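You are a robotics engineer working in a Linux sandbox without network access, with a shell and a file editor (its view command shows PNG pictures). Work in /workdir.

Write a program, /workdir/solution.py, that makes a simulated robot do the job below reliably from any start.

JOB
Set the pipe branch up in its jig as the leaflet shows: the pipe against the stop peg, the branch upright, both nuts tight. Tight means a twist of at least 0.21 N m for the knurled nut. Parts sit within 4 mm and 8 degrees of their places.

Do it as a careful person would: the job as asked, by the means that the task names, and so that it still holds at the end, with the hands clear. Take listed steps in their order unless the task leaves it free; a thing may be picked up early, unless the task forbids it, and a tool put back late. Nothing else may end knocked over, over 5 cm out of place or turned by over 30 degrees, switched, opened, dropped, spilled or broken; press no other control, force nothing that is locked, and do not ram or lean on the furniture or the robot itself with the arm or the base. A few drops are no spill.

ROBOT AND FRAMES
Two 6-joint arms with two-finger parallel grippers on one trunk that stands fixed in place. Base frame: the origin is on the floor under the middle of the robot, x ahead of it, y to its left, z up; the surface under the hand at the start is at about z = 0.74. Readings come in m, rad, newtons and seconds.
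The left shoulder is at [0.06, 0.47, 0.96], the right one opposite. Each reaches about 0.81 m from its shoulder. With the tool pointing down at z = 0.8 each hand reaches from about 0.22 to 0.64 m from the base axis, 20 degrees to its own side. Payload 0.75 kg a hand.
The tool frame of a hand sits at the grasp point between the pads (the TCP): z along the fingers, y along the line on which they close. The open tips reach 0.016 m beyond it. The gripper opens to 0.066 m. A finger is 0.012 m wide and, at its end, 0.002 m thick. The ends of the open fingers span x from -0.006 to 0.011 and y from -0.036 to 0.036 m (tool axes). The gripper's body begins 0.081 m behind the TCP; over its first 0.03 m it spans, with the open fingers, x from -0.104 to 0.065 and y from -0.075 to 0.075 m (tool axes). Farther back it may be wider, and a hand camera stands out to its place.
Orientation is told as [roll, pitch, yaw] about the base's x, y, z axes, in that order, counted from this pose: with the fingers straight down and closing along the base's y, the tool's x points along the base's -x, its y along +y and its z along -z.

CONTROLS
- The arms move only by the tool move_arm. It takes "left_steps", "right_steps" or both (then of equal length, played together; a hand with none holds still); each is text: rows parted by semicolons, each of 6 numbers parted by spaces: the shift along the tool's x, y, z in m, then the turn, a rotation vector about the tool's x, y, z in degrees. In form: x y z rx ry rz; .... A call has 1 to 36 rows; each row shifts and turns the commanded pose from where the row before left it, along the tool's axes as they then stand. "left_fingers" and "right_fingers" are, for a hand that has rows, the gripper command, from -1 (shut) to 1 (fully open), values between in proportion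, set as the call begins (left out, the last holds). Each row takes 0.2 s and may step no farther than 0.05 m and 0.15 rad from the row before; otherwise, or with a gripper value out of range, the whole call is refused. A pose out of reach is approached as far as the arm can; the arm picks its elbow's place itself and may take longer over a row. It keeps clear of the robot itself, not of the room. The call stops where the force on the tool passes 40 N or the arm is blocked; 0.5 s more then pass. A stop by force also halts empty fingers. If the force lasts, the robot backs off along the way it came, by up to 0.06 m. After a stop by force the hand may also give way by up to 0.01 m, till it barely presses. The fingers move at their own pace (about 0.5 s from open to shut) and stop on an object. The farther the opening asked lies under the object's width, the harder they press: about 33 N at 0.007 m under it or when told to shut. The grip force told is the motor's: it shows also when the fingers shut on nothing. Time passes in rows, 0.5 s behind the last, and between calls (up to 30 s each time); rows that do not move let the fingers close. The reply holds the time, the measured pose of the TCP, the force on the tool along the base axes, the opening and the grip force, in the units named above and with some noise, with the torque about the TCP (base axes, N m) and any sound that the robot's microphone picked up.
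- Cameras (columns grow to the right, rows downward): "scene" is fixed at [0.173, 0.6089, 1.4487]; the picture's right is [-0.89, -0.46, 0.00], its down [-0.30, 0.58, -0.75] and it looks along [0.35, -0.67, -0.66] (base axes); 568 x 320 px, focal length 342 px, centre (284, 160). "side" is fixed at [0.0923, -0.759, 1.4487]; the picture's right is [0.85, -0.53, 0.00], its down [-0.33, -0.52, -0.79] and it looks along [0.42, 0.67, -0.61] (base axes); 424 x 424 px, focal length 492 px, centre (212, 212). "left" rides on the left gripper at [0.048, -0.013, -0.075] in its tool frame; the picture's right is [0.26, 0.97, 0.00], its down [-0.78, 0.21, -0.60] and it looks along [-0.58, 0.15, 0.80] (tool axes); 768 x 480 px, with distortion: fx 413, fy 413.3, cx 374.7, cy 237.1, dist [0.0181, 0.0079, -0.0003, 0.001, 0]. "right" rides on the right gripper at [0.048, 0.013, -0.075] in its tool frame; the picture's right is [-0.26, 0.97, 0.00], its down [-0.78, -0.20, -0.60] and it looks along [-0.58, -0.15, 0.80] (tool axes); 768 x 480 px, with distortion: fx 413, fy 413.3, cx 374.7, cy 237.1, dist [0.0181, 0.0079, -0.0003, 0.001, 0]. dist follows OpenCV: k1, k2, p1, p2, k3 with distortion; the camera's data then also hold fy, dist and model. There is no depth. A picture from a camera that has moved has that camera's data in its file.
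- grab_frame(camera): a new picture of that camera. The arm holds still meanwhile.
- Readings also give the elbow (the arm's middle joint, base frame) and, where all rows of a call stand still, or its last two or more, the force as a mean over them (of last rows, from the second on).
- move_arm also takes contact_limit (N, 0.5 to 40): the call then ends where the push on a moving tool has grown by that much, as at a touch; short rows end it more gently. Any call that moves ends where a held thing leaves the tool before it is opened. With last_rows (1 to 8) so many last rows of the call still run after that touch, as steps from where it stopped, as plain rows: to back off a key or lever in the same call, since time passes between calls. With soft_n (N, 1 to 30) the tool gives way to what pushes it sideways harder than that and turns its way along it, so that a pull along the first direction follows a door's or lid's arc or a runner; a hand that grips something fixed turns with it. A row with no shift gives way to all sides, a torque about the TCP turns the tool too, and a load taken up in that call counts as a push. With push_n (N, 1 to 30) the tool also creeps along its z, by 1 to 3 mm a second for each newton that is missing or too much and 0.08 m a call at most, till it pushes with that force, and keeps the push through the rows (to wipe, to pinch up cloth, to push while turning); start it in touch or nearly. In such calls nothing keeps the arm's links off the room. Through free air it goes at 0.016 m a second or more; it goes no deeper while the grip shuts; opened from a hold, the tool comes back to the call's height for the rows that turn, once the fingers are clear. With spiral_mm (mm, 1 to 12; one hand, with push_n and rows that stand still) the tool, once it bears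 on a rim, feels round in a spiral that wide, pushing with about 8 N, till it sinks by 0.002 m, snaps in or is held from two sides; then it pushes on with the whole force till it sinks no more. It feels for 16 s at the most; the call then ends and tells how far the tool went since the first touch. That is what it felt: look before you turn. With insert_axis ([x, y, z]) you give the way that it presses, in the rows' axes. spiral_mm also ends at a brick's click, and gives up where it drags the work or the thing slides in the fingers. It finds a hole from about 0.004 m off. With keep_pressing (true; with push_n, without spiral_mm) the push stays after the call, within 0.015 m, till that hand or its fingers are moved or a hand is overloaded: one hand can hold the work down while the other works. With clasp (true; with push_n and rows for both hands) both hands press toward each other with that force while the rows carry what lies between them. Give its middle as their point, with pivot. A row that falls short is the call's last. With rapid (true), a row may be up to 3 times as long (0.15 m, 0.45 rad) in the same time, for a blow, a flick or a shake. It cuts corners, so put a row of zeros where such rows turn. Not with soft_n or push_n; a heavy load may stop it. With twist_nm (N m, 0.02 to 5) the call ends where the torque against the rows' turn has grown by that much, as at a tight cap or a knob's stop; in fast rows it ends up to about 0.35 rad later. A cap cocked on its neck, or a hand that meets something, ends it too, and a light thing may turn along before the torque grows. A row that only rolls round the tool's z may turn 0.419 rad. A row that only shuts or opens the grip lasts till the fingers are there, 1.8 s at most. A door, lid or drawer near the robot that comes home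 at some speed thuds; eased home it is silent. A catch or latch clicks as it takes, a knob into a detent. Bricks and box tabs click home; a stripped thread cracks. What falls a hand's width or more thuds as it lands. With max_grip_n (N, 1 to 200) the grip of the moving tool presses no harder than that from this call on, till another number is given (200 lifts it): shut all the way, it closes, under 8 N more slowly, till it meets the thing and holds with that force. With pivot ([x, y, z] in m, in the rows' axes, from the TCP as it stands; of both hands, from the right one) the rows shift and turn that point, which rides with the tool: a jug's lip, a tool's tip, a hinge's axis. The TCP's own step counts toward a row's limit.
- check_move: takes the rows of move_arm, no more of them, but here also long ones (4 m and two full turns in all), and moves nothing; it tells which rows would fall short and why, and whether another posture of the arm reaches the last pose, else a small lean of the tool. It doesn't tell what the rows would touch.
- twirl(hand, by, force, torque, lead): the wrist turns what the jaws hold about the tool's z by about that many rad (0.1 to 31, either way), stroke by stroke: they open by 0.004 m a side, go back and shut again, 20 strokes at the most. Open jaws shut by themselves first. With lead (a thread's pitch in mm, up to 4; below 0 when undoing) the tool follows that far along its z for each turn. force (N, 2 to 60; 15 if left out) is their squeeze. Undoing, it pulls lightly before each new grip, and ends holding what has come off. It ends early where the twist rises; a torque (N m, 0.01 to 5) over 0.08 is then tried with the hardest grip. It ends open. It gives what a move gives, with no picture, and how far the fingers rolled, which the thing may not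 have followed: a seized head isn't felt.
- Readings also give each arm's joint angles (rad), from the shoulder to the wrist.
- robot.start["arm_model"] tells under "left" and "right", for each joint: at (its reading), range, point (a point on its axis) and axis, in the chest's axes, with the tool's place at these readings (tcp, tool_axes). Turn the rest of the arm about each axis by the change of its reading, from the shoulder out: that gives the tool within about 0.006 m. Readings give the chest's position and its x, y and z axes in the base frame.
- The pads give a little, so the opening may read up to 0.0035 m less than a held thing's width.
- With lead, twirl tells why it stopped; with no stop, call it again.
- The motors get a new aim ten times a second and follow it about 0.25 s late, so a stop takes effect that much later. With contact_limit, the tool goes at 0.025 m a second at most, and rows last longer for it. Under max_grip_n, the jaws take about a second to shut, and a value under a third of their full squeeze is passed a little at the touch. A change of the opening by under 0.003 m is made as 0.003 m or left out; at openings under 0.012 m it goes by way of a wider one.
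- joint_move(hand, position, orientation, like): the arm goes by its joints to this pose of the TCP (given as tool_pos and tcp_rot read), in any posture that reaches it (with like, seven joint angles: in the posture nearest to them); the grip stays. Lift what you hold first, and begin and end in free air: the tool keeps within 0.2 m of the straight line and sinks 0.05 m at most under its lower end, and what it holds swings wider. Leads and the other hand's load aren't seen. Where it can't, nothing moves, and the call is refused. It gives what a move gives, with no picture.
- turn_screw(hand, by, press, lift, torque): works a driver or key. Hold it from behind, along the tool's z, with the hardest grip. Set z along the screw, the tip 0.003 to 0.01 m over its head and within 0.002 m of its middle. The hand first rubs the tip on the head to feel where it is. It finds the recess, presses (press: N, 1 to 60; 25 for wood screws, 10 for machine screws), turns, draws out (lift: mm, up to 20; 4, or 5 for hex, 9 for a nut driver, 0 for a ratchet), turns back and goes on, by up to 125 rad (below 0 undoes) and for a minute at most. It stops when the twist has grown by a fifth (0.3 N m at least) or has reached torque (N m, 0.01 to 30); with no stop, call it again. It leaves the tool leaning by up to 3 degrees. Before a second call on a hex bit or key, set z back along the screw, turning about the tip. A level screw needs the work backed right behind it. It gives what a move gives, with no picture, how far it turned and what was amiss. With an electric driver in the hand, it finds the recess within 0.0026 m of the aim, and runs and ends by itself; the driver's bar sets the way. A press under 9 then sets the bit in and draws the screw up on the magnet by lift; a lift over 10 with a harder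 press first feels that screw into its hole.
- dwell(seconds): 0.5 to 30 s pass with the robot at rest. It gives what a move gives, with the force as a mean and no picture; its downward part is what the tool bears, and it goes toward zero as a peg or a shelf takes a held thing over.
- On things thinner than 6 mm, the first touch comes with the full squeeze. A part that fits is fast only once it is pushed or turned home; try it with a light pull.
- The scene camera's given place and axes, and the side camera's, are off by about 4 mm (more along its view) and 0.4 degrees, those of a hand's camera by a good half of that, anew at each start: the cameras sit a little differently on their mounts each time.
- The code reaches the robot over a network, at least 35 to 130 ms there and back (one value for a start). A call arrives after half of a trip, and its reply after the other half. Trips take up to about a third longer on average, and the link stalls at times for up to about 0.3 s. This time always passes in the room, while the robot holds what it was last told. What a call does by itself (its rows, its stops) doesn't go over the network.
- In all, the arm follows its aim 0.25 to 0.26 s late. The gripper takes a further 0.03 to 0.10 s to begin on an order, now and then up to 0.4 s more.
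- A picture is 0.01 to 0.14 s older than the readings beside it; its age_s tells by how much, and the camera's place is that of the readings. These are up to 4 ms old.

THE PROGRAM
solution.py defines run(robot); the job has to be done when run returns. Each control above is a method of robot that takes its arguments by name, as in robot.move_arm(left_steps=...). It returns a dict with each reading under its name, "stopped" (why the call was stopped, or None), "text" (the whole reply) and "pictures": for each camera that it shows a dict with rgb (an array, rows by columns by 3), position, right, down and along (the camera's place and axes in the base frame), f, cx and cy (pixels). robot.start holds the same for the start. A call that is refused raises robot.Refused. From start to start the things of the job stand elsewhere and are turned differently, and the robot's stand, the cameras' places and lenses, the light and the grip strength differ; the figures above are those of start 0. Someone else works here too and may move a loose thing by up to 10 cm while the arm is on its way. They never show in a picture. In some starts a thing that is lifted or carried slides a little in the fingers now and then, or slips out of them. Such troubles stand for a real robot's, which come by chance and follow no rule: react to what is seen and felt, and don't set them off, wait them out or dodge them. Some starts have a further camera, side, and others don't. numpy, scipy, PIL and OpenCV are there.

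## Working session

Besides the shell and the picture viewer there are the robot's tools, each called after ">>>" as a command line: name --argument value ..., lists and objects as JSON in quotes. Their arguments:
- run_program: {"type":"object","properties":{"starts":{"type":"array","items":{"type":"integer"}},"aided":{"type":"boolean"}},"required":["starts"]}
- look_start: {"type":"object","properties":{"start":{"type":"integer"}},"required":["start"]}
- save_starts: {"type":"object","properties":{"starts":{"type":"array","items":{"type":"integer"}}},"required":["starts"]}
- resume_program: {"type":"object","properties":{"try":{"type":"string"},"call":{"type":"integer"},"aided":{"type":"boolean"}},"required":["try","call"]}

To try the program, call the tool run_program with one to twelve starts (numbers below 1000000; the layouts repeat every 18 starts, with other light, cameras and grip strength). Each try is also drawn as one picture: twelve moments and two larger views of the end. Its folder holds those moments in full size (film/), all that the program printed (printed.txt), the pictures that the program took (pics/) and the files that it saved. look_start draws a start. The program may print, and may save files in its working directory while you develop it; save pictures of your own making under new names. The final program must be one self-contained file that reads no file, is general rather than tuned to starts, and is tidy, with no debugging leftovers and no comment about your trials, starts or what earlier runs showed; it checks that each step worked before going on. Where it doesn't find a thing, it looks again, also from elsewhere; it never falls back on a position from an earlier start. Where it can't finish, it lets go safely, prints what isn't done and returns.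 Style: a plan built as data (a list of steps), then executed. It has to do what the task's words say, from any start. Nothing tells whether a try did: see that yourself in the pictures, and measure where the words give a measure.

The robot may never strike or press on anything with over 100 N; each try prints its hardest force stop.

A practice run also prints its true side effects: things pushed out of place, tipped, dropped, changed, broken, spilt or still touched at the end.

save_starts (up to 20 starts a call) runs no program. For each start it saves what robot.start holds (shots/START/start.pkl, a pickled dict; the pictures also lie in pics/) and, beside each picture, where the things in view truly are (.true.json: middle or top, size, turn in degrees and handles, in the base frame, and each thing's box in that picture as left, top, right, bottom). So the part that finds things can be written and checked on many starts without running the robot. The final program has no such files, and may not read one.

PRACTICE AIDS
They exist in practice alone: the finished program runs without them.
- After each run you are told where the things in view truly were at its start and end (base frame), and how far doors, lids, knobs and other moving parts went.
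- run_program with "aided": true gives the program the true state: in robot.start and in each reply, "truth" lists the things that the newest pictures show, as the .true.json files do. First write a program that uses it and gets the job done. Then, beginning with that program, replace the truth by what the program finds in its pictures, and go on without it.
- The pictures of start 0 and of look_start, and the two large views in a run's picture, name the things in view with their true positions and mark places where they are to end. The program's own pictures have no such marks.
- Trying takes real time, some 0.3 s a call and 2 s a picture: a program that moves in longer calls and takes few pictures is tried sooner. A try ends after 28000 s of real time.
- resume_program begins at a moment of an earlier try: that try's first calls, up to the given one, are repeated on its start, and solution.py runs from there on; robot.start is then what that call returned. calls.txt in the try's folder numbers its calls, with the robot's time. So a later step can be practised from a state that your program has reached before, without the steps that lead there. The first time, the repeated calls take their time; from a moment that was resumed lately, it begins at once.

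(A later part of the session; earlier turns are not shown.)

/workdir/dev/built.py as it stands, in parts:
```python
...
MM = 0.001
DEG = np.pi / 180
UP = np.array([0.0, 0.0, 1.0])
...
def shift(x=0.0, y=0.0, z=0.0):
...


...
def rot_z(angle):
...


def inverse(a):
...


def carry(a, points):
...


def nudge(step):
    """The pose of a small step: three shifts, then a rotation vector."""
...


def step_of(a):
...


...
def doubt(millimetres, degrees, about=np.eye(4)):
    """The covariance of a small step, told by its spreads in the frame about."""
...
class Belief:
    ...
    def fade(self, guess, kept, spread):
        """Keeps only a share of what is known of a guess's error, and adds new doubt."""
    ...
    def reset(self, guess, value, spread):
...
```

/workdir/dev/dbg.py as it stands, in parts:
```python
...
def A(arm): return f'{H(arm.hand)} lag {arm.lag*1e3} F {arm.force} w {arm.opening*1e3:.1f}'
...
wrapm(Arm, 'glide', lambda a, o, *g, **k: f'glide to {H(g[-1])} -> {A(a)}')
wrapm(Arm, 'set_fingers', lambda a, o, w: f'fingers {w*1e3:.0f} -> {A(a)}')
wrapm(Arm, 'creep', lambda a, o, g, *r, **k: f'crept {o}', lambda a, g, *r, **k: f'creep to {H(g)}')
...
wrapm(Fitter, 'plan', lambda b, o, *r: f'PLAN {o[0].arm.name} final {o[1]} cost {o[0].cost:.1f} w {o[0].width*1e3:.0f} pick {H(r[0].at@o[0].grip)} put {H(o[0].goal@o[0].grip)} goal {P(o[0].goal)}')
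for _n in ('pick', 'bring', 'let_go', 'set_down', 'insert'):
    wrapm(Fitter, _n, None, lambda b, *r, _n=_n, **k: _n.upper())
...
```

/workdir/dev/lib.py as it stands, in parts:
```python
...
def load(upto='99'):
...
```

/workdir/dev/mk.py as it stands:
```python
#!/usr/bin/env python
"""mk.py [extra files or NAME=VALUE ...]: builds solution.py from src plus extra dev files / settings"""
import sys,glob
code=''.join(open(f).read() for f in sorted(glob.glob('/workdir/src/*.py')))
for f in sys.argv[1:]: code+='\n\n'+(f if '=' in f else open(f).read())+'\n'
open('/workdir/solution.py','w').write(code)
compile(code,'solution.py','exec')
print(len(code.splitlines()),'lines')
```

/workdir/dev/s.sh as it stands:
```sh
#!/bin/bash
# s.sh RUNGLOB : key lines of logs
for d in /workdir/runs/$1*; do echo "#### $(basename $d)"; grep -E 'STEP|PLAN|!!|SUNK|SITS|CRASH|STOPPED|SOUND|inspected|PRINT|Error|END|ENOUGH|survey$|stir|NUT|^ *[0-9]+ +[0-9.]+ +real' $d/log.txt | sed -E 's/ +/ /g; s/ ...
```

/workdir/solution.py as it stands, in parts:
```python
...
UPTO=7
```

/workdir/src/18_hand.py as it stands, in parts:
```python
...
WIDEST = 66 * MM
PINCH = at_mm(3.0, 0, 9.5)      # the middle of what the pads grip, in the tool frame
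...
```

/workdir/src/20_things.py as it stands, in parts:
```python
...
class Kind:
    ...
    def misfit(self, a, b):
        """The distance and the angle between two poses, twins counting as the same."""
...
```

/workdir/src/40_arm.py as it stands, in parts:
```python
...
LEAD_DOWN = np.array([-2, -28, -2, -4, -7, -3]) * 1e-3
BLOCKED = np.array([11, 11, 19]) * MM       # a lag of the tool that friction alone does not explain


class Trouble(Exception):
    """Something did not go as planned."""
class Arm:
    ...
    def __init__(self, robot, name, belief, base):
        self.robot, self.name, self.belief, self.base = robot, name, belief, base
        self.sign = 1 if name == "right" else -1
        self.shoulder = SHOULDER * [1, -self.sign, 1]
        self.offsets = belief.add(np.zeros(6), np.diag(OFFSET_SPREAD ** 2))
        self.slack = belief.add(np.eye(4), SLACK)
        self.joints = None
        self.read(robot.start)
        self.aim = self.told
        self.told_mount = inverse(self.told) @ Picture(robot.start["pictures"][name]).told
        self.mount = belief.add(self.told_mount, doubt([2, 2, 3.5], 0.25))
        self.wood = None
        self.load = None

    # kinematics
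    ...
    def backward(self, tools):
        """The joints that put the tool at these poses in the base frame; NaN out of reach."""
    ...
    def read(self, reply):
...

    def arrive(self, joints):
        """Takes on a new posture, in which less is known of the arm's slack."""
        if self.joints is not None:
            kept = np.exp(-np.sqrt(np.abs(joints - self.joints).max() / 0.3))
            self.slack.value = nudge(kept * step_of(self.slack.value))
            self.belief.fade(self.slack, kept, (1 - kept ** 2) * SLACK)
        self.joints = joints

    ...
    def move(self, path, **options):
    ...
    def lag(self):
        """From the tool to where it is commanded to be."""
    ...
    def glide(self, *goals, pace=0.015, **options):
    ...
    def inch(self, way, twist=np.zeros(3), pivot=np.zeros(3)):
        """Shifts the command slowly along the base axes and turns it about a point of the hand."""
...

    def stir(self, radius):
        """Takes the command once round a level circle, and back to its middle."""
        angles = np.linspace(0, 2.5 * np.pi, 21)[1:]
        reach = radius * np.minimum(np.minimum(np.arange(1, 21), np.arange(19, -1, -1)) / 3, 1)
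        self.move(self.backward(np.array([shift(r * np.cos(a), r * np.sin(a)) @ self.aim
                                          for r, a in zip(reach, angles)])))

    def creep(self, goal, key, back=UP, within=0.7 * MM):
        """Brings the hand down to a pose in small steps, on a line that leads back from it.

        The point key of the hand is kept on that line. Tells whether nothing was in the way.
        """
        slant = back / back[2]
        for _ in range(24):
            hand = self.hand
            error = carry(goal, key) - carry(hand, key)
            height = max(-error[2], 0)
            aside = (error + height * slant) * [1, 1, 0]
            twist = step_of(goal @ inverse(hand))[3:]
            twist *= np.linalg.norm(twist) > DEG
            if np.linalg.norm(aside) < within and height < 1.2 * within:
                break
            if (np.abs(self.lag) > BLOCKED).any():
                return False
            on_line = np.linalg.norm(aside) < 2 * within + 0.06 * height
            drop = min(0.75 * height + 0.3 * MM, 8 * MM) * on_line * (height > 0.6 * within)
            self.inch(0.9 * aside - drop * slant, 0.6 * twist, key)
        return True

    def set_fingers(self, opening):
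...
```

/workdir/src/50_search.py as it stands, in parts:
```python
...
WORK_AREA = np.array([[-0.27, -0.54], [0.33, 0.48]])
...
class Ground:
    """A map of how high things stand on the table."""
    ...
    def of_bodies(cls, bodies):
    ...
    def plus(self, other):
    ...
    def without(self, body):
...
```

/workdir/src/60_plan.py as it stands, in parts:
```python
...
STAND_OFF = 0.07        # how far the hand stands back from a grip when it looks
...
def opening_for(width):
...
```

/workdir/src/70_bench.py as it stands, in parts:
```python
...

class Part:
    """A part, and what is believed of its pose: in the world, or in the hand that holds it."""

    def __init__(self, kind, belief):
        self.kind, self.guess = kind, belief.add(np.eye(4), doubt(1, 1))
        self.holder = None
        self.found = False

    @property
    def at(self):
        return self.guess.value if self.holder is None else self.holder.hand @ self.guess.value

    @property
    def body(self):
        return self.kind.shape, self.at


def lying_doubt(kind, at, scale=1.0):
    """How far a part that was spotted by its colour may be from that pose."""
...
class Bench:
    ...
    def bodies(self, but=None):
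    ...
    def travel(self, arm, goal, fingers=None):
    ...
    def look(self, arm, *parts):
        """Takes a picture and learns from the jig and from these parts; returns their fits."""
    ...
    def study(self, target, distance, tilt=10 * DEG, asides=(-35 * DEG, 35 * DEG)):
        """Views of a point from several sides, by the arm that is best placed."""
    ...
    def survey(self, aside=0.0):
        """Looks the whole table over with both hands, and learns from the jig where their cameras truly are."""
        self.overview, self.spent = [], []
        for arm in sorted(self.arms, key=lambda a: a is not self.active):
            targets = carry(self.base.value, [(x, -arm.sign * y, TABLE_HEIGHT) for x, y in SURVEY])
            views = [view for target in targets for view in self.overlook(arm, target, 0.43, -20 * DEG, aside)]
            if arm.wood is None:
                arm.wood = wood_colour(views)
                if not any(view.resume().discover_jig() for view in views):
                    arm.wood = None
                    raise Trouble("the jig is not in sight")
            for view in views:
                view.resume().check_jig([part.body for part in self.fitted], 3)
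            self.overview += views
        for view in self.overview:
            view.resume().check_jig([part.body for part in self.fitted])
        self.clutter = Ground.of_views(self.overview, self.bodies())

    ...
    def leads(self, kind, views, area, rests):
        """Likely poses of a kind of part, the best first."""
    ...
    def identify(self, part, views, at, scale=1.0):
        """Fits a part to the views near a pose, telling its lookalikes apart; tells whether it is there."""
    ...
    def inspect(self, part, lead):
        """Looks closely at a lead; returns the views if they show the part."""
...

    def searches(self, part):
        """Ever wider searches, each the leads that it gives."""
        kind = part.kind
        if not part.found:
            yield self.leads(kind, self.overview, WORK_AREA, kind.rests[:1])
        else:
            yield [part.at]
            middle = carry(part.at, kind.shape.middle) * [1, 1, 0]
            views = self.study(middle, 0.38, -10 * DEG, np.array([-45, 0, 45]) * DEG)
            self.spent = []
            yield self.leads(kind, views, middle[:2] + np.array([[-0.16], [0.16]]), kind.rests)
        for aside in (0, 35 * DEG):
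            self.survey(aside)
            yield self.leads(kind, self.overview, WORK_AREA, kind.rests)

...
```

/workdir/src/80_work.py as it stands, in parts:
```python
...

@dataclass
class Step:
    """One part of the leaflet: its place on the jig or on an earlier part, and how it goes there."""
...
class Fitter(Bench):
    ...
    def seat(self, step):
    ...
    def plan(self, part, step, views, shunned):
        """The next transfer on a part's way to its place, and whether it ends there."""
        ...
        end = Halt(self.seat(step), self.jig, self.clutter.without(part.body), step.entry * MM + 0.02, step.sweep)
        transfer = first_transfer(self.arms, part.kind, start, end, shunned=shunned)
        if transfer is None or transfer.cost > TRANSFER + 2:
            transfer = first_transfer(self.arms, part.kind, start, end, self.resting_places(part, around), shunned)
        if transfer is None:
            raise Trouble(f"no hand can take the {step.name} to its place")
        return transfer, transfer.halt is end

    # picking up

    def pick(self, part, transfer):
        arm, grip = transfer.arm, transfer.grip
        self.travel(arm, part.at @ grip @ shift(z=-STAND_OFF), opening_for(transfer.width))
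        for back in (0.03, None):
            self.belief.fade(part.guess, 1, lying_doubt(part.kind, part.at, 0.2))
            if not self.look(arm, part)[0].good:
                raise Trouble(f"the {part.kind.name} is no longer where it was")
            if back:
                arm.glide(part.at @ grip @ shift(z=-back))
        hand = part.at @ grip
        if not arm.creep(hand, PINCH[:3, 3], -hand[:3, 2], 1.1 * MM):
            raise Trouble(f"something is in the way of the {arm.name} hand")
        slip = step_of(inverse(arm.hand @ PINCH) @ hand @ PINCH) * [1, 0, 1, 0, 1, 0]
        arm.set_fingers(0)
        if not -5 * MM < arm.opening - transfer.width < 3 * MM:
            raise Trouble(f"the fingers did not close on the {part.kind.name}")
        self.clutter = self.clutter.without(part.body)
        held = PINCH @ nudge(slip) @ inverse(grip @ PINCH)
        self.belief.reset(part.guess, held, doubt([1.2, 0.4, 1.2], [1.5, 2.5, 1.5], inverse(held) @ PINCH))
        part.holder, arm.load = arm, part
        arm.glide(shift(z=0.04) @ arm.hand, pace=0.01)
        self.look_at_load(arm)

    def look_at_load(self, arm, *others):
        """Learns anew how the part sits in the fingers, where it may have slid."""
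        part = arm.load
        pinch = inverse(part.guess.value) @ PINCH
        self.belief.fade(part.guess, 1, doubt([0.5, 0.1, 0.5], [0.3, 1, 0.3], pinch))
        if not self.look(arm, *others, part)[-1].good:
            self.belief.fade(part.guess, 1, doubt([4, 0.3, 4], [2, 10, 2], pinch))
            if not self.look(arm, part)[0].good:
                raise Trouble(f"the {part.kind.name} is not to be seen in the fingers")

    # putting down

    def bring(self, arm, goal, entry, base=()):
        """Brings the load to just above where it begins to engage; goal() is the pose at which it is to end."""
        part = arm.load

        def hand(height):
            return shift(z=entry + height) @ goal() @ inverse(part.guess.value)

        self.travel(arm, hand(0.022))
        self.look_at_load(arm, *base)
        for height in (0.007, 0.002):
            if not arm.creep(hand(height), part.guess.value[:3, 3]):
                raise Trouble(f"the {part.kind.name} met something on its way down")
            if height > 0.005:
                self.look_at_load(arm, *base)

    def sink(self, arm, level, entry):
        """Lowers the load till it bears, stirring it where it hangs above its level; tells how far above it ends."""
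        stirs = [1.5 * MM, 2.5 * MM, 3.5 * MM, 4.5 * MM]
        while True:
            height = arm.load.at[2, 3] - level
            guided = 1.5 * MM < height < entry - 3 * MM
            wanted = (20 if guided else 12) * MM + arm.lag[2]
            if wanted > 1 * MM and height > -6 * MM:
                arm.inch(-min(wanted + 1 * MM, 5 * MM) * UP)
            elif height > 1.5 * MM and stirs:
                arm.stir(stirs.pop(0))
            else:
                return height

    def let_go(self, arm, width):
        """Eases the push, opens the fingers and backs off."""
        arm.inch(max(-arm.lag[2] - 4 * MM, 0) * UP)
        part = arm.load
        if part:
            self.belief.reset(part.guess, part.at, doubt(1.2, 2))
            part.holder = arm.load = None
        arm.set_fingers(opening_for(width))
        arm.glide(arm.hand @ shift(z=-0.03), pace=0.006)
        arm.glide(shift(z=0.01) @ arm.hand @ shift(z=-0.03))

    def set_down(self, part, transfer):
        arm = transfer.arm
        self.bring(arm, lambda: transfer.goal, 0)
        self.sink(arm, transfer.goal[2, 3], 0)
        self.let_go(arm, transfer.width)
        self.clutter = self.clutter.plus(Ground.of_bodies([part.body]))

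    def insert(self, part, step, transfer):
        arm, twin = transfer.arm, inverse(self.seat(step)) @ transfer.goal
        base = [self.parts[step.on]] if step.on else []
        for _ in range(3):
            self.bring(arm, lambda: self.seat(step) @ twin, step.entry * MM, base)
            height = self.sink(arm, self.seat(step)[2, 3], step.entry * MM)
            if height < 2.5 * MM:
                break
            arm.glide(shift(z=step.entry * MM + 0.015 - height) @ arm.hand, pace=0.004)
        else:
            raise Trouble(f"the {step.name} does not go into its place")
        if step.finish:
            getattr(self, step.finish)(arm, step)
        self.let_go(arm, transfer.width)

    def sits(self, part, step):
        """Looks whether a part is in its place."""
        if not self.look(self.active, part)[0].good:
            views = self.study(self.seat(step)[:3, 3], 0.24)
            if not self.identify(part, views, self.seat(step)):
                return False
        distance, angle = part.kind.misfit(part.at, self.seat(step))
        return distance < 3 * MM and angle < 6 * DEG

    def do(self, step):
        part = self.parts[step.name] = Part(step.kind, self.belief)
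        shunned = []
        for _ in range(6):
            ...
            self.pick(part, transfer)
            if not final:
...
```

View /workdir/v/a.png

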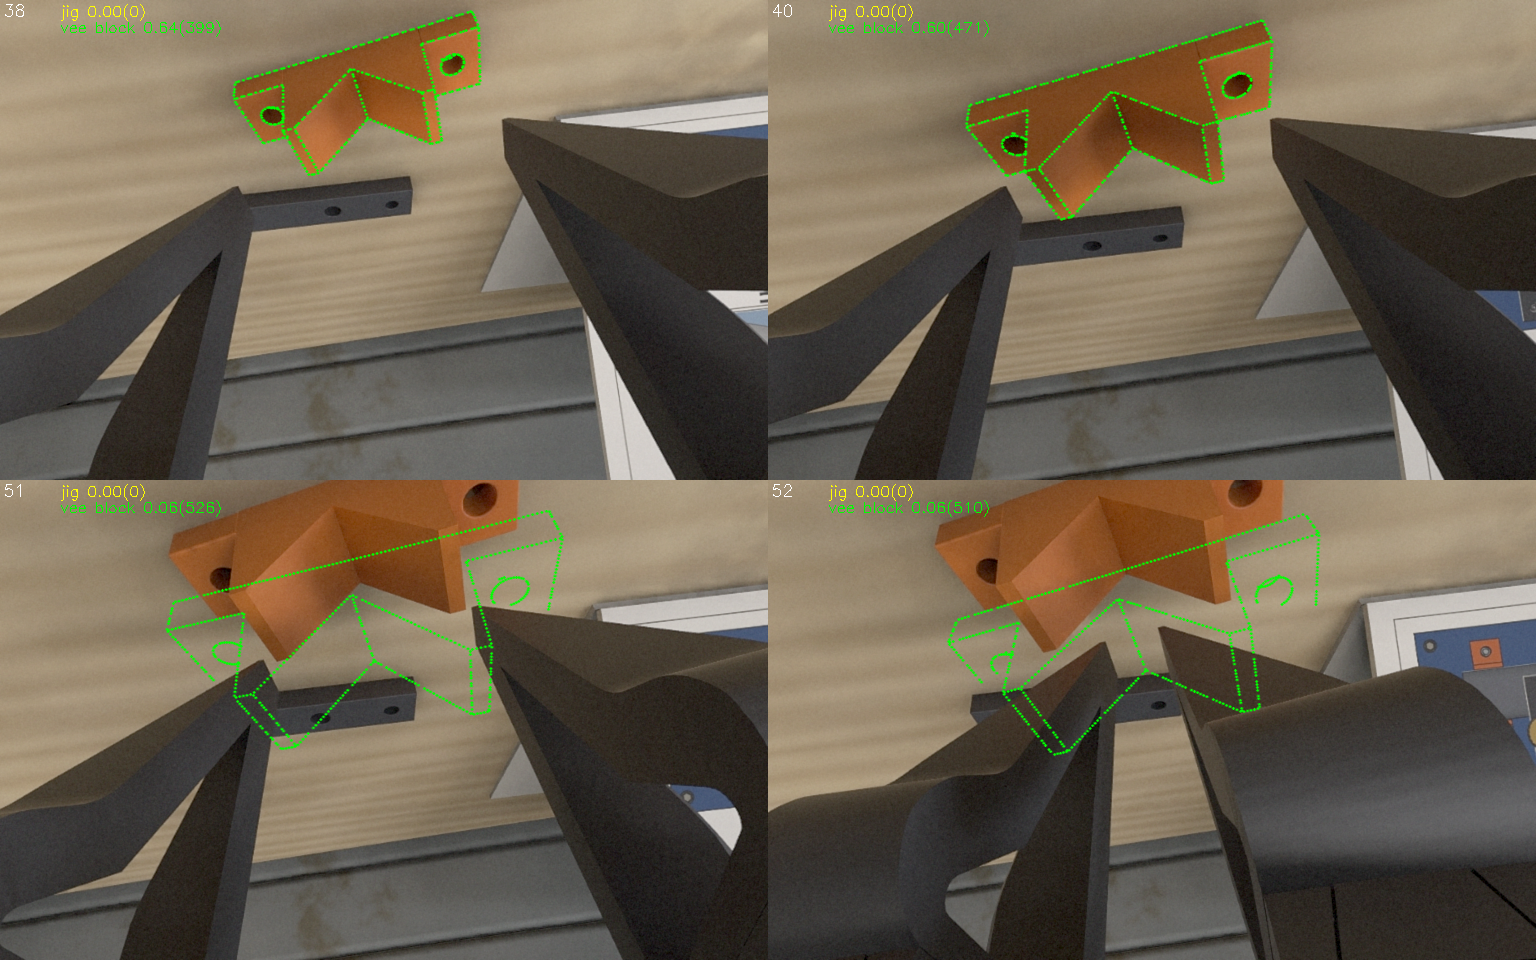

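```bash
cd /workdir
python - <<'E'
s=open('src/40_arm.py').read()
s=s.replace('''BLOCKED = np.array([11, 11, 19]) * MM       # a lag of the tool that friction alone does not explain
''','''# Forces on the tool that the joints' friction alone does not explain: a light push, a firm one, and a block.
LIGHT, FIRM, BLOCKED = 5.5, 16, np.array([24, 24, 12])
''')
i=s.index('    def stir(self');j=s.index('    def creep(self')
s=s[:i]+s[j:]
s=s.replace('''            if (np.abs(self.lag) > BLOCKED).any():
                return False
''','''            if (np.r_[np.abs(self.force[:2]), self.force[2]] > BLOCKED).any():
                return False
''')
open('src/40_arm.py','w').write(s)

s=open('src/70_bench.py').read()
i=s.index('    def searches(self')
s=s[:i]+'''    def unfollowed(self, kind, rests):
        """The best leads from the last survey that have not been followed yet."""
        followed = len(self.spent)
        for lead in self.leads(kind, self.overview, WORK_AREA, rests):
            place = lead[:3, 3]
            if len(self.spent) < followed + 3 and not any(k is kind and np.linalg.norm(place - other) < 0.02
                                                          for k, other in self.spent):
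                self.spent.append((kind, place))
                yield lead

    def search(self, part):
        """Leads from ever wider searches."""
        kind = part.kind
        if not part.found:
            yield from self.unfollowed(kind, kind.rests[:1])
        else:
            last = part.at
            if not part.lost:
                yield last
            middle = carry(last, kind.shape.middle) * [1, 1, 0]
            views = self.study(middle, 0.38, -10 * DEG, np.array([-45, 0, 45]) * DEG)
            yield from self.leads(kind, views, middle[:2] + np.array([[-0.16], [0.16]]), kind.rests)[:3]
        for aside in (0, 35 * DEG):
            self.survey(aside)
            yield from self.unfollowed(kind, kind.rests)

    def find(self, part):
        """Locates a loose part; returns close views of it."""
        for lead in self.search(part):
            views = self.inspect(part, lead)
            if views:
                part.found, part.lost = True, False
                return views
        raise Missing(f"no {part.kind.name} is to be seen")
'''
s=s.replace('''        self.found = False
''','''        self.found = self.lost = False
''')
s=s.replace('''class Part:
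''','''class Missing(Exception):
    """A thing was not found anywhere."""


class Part:
''')
s=s.replace('raise Trouble("the jig is not in sight")','raise Missing("the jig is not in sight")')
open('src/70_bench.py','w').write(s)

s=open('src/80_work.py').read()
i=s.index('    # picking up')
s=s[:i]+'''    # picking up

    def pick(self, part, transfer):
        arm, grip = transfer.arm, transfer.grip
        self.travel(arm, part.at @ grip @ shift(z=-STAND_OFF), opening_for(transfer.width))
        for back in (0.03, None):
            self.belief.fade(part.guess, 1, lying_doubt(part.kind, part.at, 0.2))
            if not self.look(arm, part)[0].good:
                part.lost = True
                raise Trouble(f"the {part.kind.name} is no longer where it was")
            if back:
                arm.glide(part.at @ grip @ shift(z=-back))
        hand = part.at @ grip
        if not arm.creep(hand, PINCH[:3, 3], -hand[:3, 2], 1.1 * MM):
            raise Trouble(f"something is in the way of the {arm.name} hand")
        slip = step_of(inverse(arm.hand @ PINCH) @ hand @ PINCH) * [1, 0, 1, 0, 1, 0]
        arm.set_fingers(0)
        arm.width = transfer.width
        if not arm.gripping:
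            raise Trouble(f"the fingers did not close on the {part.kind.name}")
        self.clutter = self.clutter.without(part.body)
        held = PINCH @ nudge(slip) @ inverse(grip @ PINCH)
        self.belief.reset(part.guess, held, doubt([1.2, 0.4, 1.2], [1.5, 2.5, 1.5], inverse(held) @ PINCH))
        part.holder, arm.load = arm, part
        arm.glide(shift(z=transfer.rise) @ arm.hand, pace=0.01)
        self.look_at_load(arm)

    def look_at_load(self, arm, *others):
        """Learns anew how the part sits in the fingers, where it may have slid."""
        part = arm.load
        pinch = inverse(part.guess.value) @ PINCH
        self.belief.fade(part.guess, 1, doubt([0.5, 0.1, 0.5], [0.3, 1, 0.3], pinch))
        if not self.look(arm, *others, part)[-1].good:
            self.belief.fade(part.guess, 1, doubt([4, 0.3, 4], [2, 10, 2], pinch))
            if not self.look(arm, part)[0].good or not arm.gripping:
                raise Trouble(f"the {part.kind.name} is not to be seen in the fingers")

    # putting down

    def bring(self, arm, goal, entry, base=()):
        """Brings the load to just above where it begins to engage; goal() is the pose at which it is to end."""
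        part = arm.load

        def hand(height):
            return shift(z=entry + height) @ goal() @ inverse(part.guess.value)

        self.travel(arm, hand(0.026))
        for height in (0.01, 0.003):
            self.look_at_load(arm, *base)
            if not arm.creep(hand(height), part.guess.value[:3, 3], within=(0.4 * MM + 0.08 * height)):
                raise Trouble(f"the {part.kind.name} met something on its way down")

    def sink(self, arm, goal, entry):
        """Lowers the load till it bears, and feels round where it hangs; tells how far above its goal it ends."""
        shifts, felt = 5, 0
        for _ in range(80):
            way = (goal - arm.load.at)[:3, 3]
            height, aside = -way[2], way * [1, 1, 0]
            guided = height < entry - 2.5 * MM
            if not arm.gripping or height < -6 * MM:
                break
            if guided and felt > 0:
                arm.inch(-FEELING[felt])
                felt = -1
            elif arm.force[2] < (FIRM if guided else LIGHT):
                arm.inch(-4 * MM * UP if guided else 0.7 * aside * (felt == 0) - 2 * MM * UP)
            elif height < 1.5 * MM or felt == len(FEELING) - 1:
                break
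            elif guided:
                if shifts <= -4:
                    break
                shifts = min(shifts, 0) - 1
                arm.stir((1 - shifts) * MM)
            elif shifts > 0 and np.linalg.norm(aside) > 0.5 * MM:
                shifts -= 1
                arm.inch(aside)
            else:
                shifts, felt = min(shifts, 0), max(felt, 0) + 1
                arm.inch(FEELING[felt] - FEELING[felt - 1])
        return arm.load.at[2, 3] - goal[2, 3]

    def unload(self, arm):
        part = arm.load
        if part:
            self.belief.reset(part.guess, part.at, doubt(1.2, 2))
            part.holder = arm.load = None

    def let_go(self, arm):
        """Eases the push, opens the fingers and backs off."""
        arm.inch(max(-arm.lag[2] - 4 * MM, 0) * UP)
        self.unload(arm)
        arm.set_fingers(opening_for(arm.width))
        arm.glide(arm.hand @ shift(z=-0.03), pace=0.006)
        arm.glide(shift(z=0.01) @ arm.hand @ shift(z=-0.03))

    def set_down(self, arm, goal):
        part = arm.load
        self.bring(arm, lambda: goal, 0)
        self.sink(arm, goal, 0)
        self.let_go(arm)
        self.clutter = self.clutter.plus(Ground.of_bodies([part.body]))

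    def insert(self, part, step, transfer):
        arm, twin = transfer.arm, inverse(self.seat(step)) @ transfer.goal
        base = [self.parts[step.on]] if step.on else []
        for _ in range(3):
            self.bring(arm, lambda: self.seat(step) @ twin, step.entry * MM, base)
            self.sink(arm, self.seat(step) @ twin, step.entry * MM)
            self.look_at_load(arm)
            height = part.at[2, 3] - self.seat(step)[2, 3]
            if height < 2.5 * MM:
                break
            arm.glide(shift(z=step.entry * MM + 0.02 - height) @ arm.hand, pace=0.004)
        else:
            raise Trouble(f"the {step.name} does not go into its place")
        if step.finish:
            getattr(self, step.finish)(arm, step)
        self.let_go(arm)

    def sits(self, part, step):
        """Looks whether a part is in its place."""
        if not self.look(self.active, part)[0].good:
            views = self.study(self.seat(step)[:3, 3], 0.24)
            if not self.identify(part, views, self.seat(step)):
                part.lost = True
                return False
        distance, angle = part.kind.misfit(part.at, self.seat(step))
        return distance < 3 * MM and angle < 6 * DEG

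    def recover(self, origin):
        """Frees the working hand after trouble; what it still holds goes back to where it was picked up."""
        arm = self.active
        arm.set_fingers(None)
        if arm.load and arm.gripping:
            arm.glide(shift(z=0.03) @ arm.hand, pace=0.006)
            self.set_down(arm, origin)
        else:
            if arm.load:
                arm.load.lost = True
            self.let_go(arm)

    def do(self, step):
        part = self.parts[step.name] = Part(step.kind, self.belief)
        shunned = []
        for _ in range(8):
            transfer, final = self.plan(part, step, self.find(part), shunned)
            origin = part.at
            try:
                self.pick(part, transfer)
                if not final:
                    self.set_down(transfer.arm, transfer.goal)
                    continue
                self.insert(part, step, transfer)
            except Trouble:
                shunned.append(origin @ transfer.grip)
                self.recover(origin)
                continue
            if self.sits(part, step):
                self.fitted.append(part)
                self.jig = Ground.of_bodies(self.bodies())
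                return
        raise Trouble(f"the {step.name} is not in its place")
'''
s=s.replace('''@dataclass
class Step:''','''# The spiral along which the hand's command feels for a hole.
FEELING = np.array([(k > 0) * (1.4 + 0.14 * k) * MM * carry(rot_z(k * 55 * DEG), (1, 0, 0)) for k in range(24)])


@dataclass
class Step:''')
s=s.replace("transfer.rise","0.045")
open('src/80_work.py','w').write(s)

s=open('src/40_arm.py').read()
s=s.replace('''    def creep(self''','''    def stir(self, radius):
        """Takes the command once round a level circle, and back to its middle."""
        angles = np.linspace(0, 2.5 * np.pi, 21)[1:]
        reach = radius * np.minimum(np.minimum(np.arange(1, 21), np.arange(19, -1, -1)) / 3, 1)
        self.move(self.backward(np.array([shift(r * np.cos(a), r * np.sin(a)) @ self.aim
                                          for r, a in zip(reach, angles)])))

    def creep(self''')
s=s.replace('''        self.load = None
''','''        self.load = None            # the part that the fingers hold, ...
        self.width = WIDEST         # ... and its width between them
''')
s=s.replace('''    def arrive(self''','''    @property
    def gripping(self):
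        return -5 * MM < self.opening - self.width < 3 * MM

    def arrive(self''')
open('src/40_arm.py','w').write(s)
s=open('dev/dbg.py').read()
s=s.replace("f'fingers {w*1e3:.0f} -> {A(a)}'","f'fingers {w} -> {A(a)}'").replace("'set_down', 'insert')","'set_down', 'insert', 'recover')")
open('dev/dbg.py','w').write(s)
E
python dev/mk.py dev/dbg.py UPTO=7
```

```text
1923 lines
```

>>> run_program --starts '[2,0,8]' --aided true

```text
start 2: the program ran to its end; ended at 857 s after 589 calls; force stops 0; side effects: none; picture: runs/022_start2/film.png
truly, at the start (base frame, m): vee block middle [0.392, -0.4, 0.757], turned 162.0 degrees; clamp strap middle [0.427, -0.316, 0.745], turned -91.0 degrees; vee block middle [0.566, -0.351, 0.757], turned 152.0 degrees; clamp strap middle [0.576, -0.238, 0.745], turned 92.0 degrees; drilled pipe middle [0.486, -0.325, 0.774], turned -90.0 degrees; stop peg middle [0.608, 0.263, 0.771], turned -173.0 degrees; branch saddle middle [0.409, 0.002, 0.755], turned -28.0 degrees; short branch pipe middle [0.678, 0.207, 0.77], turned 10.0 degrees; pipe flange middle [0.331, 0.214, 0.749], turned 2.0 degrees; knurled nut middle [0.552, 0.238, 0.748], turned 58.0 degrees; knurled nut middle [0.58, 0.338, 0.748], turned 41.0 degrees
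truly, at the end (base frame, m): vee block middle [0.521, 0.088, 0.773], turned -90.0 degrees; clamp strap middle [0.427, -0.316, 0.745], turned -91.0 degrees; vee block middle [0.521, -0.108, 0.773], turned -90.0 degrees; clamp strap middle [0.576, -0.238, 0.745], turned 92.0 degrees; drilled pipe middle [0.523, 0.036, 0.793], turned 92.0 degrees; stop peg middle [0.521, -0.138, 0.773], turned 145.0 degrees; branch saddle middle [0.409, 0.002, 0.755], turned -28.0 degrees; short branch pipe middle [0.678, 0.207, 0.77], turned 10.0 degrees; pipe flange middle [0.331, 0.214, 0.749], turned 2.0 degrees; knurled nut middle [0.552, 0.238, 0.748], turned 58.0 degrees; knurled nut middle [0.58, 0.338, 0.748], turned 41.0 degrees; leaflet middle [0.803, -0.057, 0.873], turned -92.0 degrees; square tube leg middle [0.515, 0.49, 0.795], turned -90.0 degrees
crash Trouble('no hand can take the pipe to its place')

start 0: the program ran to its end; ended at 780 s after 549 calls; force stops 0; side effects: pj saddle is still touched; pj saddle does not stay where it was left; picture: runs/022_start0/film.png
truly, at the start (base frame, m): vee block middle [0.588, -0.186, 0.757], turned 160.0 degrees; clamp strap middle [0.525, -0.308, 0.745], turned -27.0 degrees; vee block middle [0.603, -0.404, 0.757], turned 170.0 degrees; clamp strap middle [0.289, -0.27, 0.745], turned -141.0 degrees; drilled pipe middle [0.507, -0.358, 0.771], turned -85.0 degrees; stop peg middle [0.59, 0.288, 0.771], turned -12.0 degrees; branch saddle middle [0.39, -0.118, 0.755], turned -84.0 degrees; short branch pipe middle [0.623, 0.05, 0.77], turned -110.0 degrees; pipe flange middle [0.494, 0.18, 0.749], turned -118.0 degrees; knurled nut middle [0.41, 0.182, 0.748], turned -35.0 degrees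; knurled nut middle [0.389, 0.272, 0.748], turned 98.0 degrees
truly, at the end (base frame, m): vee block middle [0.471, 0.038, 0.773], turned -90.0 degrees; clamp strap middle [0.526, -0.308, 0.745], turned -26.0 degrees; vee block middle [0.471, -0.158, 0.773], turned -90.0 degrees; clamp strap middle [0.289, -0.27, 0.745], turned -141.0 degrees; drilled pipe middle [0.471, -0.058, 0.798], turned 90.0 degrees; stop peg middle [0.471, -0.189, 0.773], turned -23.0 degrees; branch saddle middle [0.397, -0.117, 0.785], turned -84.0 degrees; short branch pipe middle [0.623, 0.05, 0.77], turned -110.0 degrees; pipe flange middle [0.494, 0.18, 0.749], turned -118.0 degrees; knurled nut middle [0.41, 0.182, 0.748], turned -35.0 degrees; knurled nut middle [0.389, 0.272, 0.748], turned 98.0 degrees; square tube leg middle [0.465, 0.44, 0.795], turned -90.0 degrees; leaflet middle [0.781, -0.07, 0.873], turned -94.0 degrees; short apron middle [0.52, 0.514, 0.769], turned 0.0 degrees; cross rib middle [0.52, 0.548, 0.769], turned 0.0 degrees; square tube leg middle [0.555, 0.44, 0.795], turned -90.0 degrees
crash Trouble('the saddle is not to be seen in the fingers')

start 8: the program ran to its end; ended at 949 s after 675 calls; force stops 0; side effects: none; picture: runs/022_start8/film.png
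truly, at the start (base frame, m): vee block middle [0.682, -0.307, 0.757], turned -173.0 degrees; clamp strap middle [0.341, -0.168, 0.745], turned -88.0 degrees; vee block middle [0.348, -0.049, 0.757], turned 145.0 degrees; clamp strap middle [0.755, -0.335, 0.745], turned -5.0 degrees; drilled pipe middle [0.495, -0.364, 0.764], turned 19.0 degrees; stop peg middle [0.546, 0.215, 0.771], turned -43.0 degrees; branch saddle middle [0.397, 0.226, 0.755], turned -29.0 degrees; short branch pipe middle [0.505, 0.281, 0.77], turned 56.0 degrees; pipe flange middle [0.575, 0.373, 0.749], turned 116.0 degrees; knurled nut middle [0.327, 0.066, 0.748], turned -97.0 degrees; knurled nut middle [0.49, 0.36, 0.748], turned 43.0 degrees
truly, at the end (base frame, m): vee block middle [0.521, -0.108, 0.773], turned -90.0 degrees; clamp strap middle [0.341, -0.168, 0.745], turned -88.0 degrees; vee block middle [0.521, 0.088, 0.773], turned 90.0 degrees; clamp strap middle [0.755, -0.335, 0.745], turned -5.0 degrees; drilled pipe middle [0.521, 0.007, 0.798], turned -90.0 degrees; stop peg middle [0.521, -0.139, 0.773], turned -42.0 degrees; branch saddle middle [0.397, 0.226, 0.755], turned -29.0 degrees; short branch pipe middle [0.505, 0.281, 0.77], turned 56.0 degrees; pipe flange middle [0.575, 0.373, 0.749], turned 116.0 degrees; knurled nut middle [0.327, 0.066, 0.748], turned -97.0 degrees; knurled nut middle [0.49, 0.36, 0.748], turned 43.0 degrees; leaflet middle [0.834, -0.018, 0.873], turned -95.0 degrees; square tube leg middle [0.515, 0.49, 0.795], turned -90.0 degrees
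crash Trouble('the pipe is not in its place')
```

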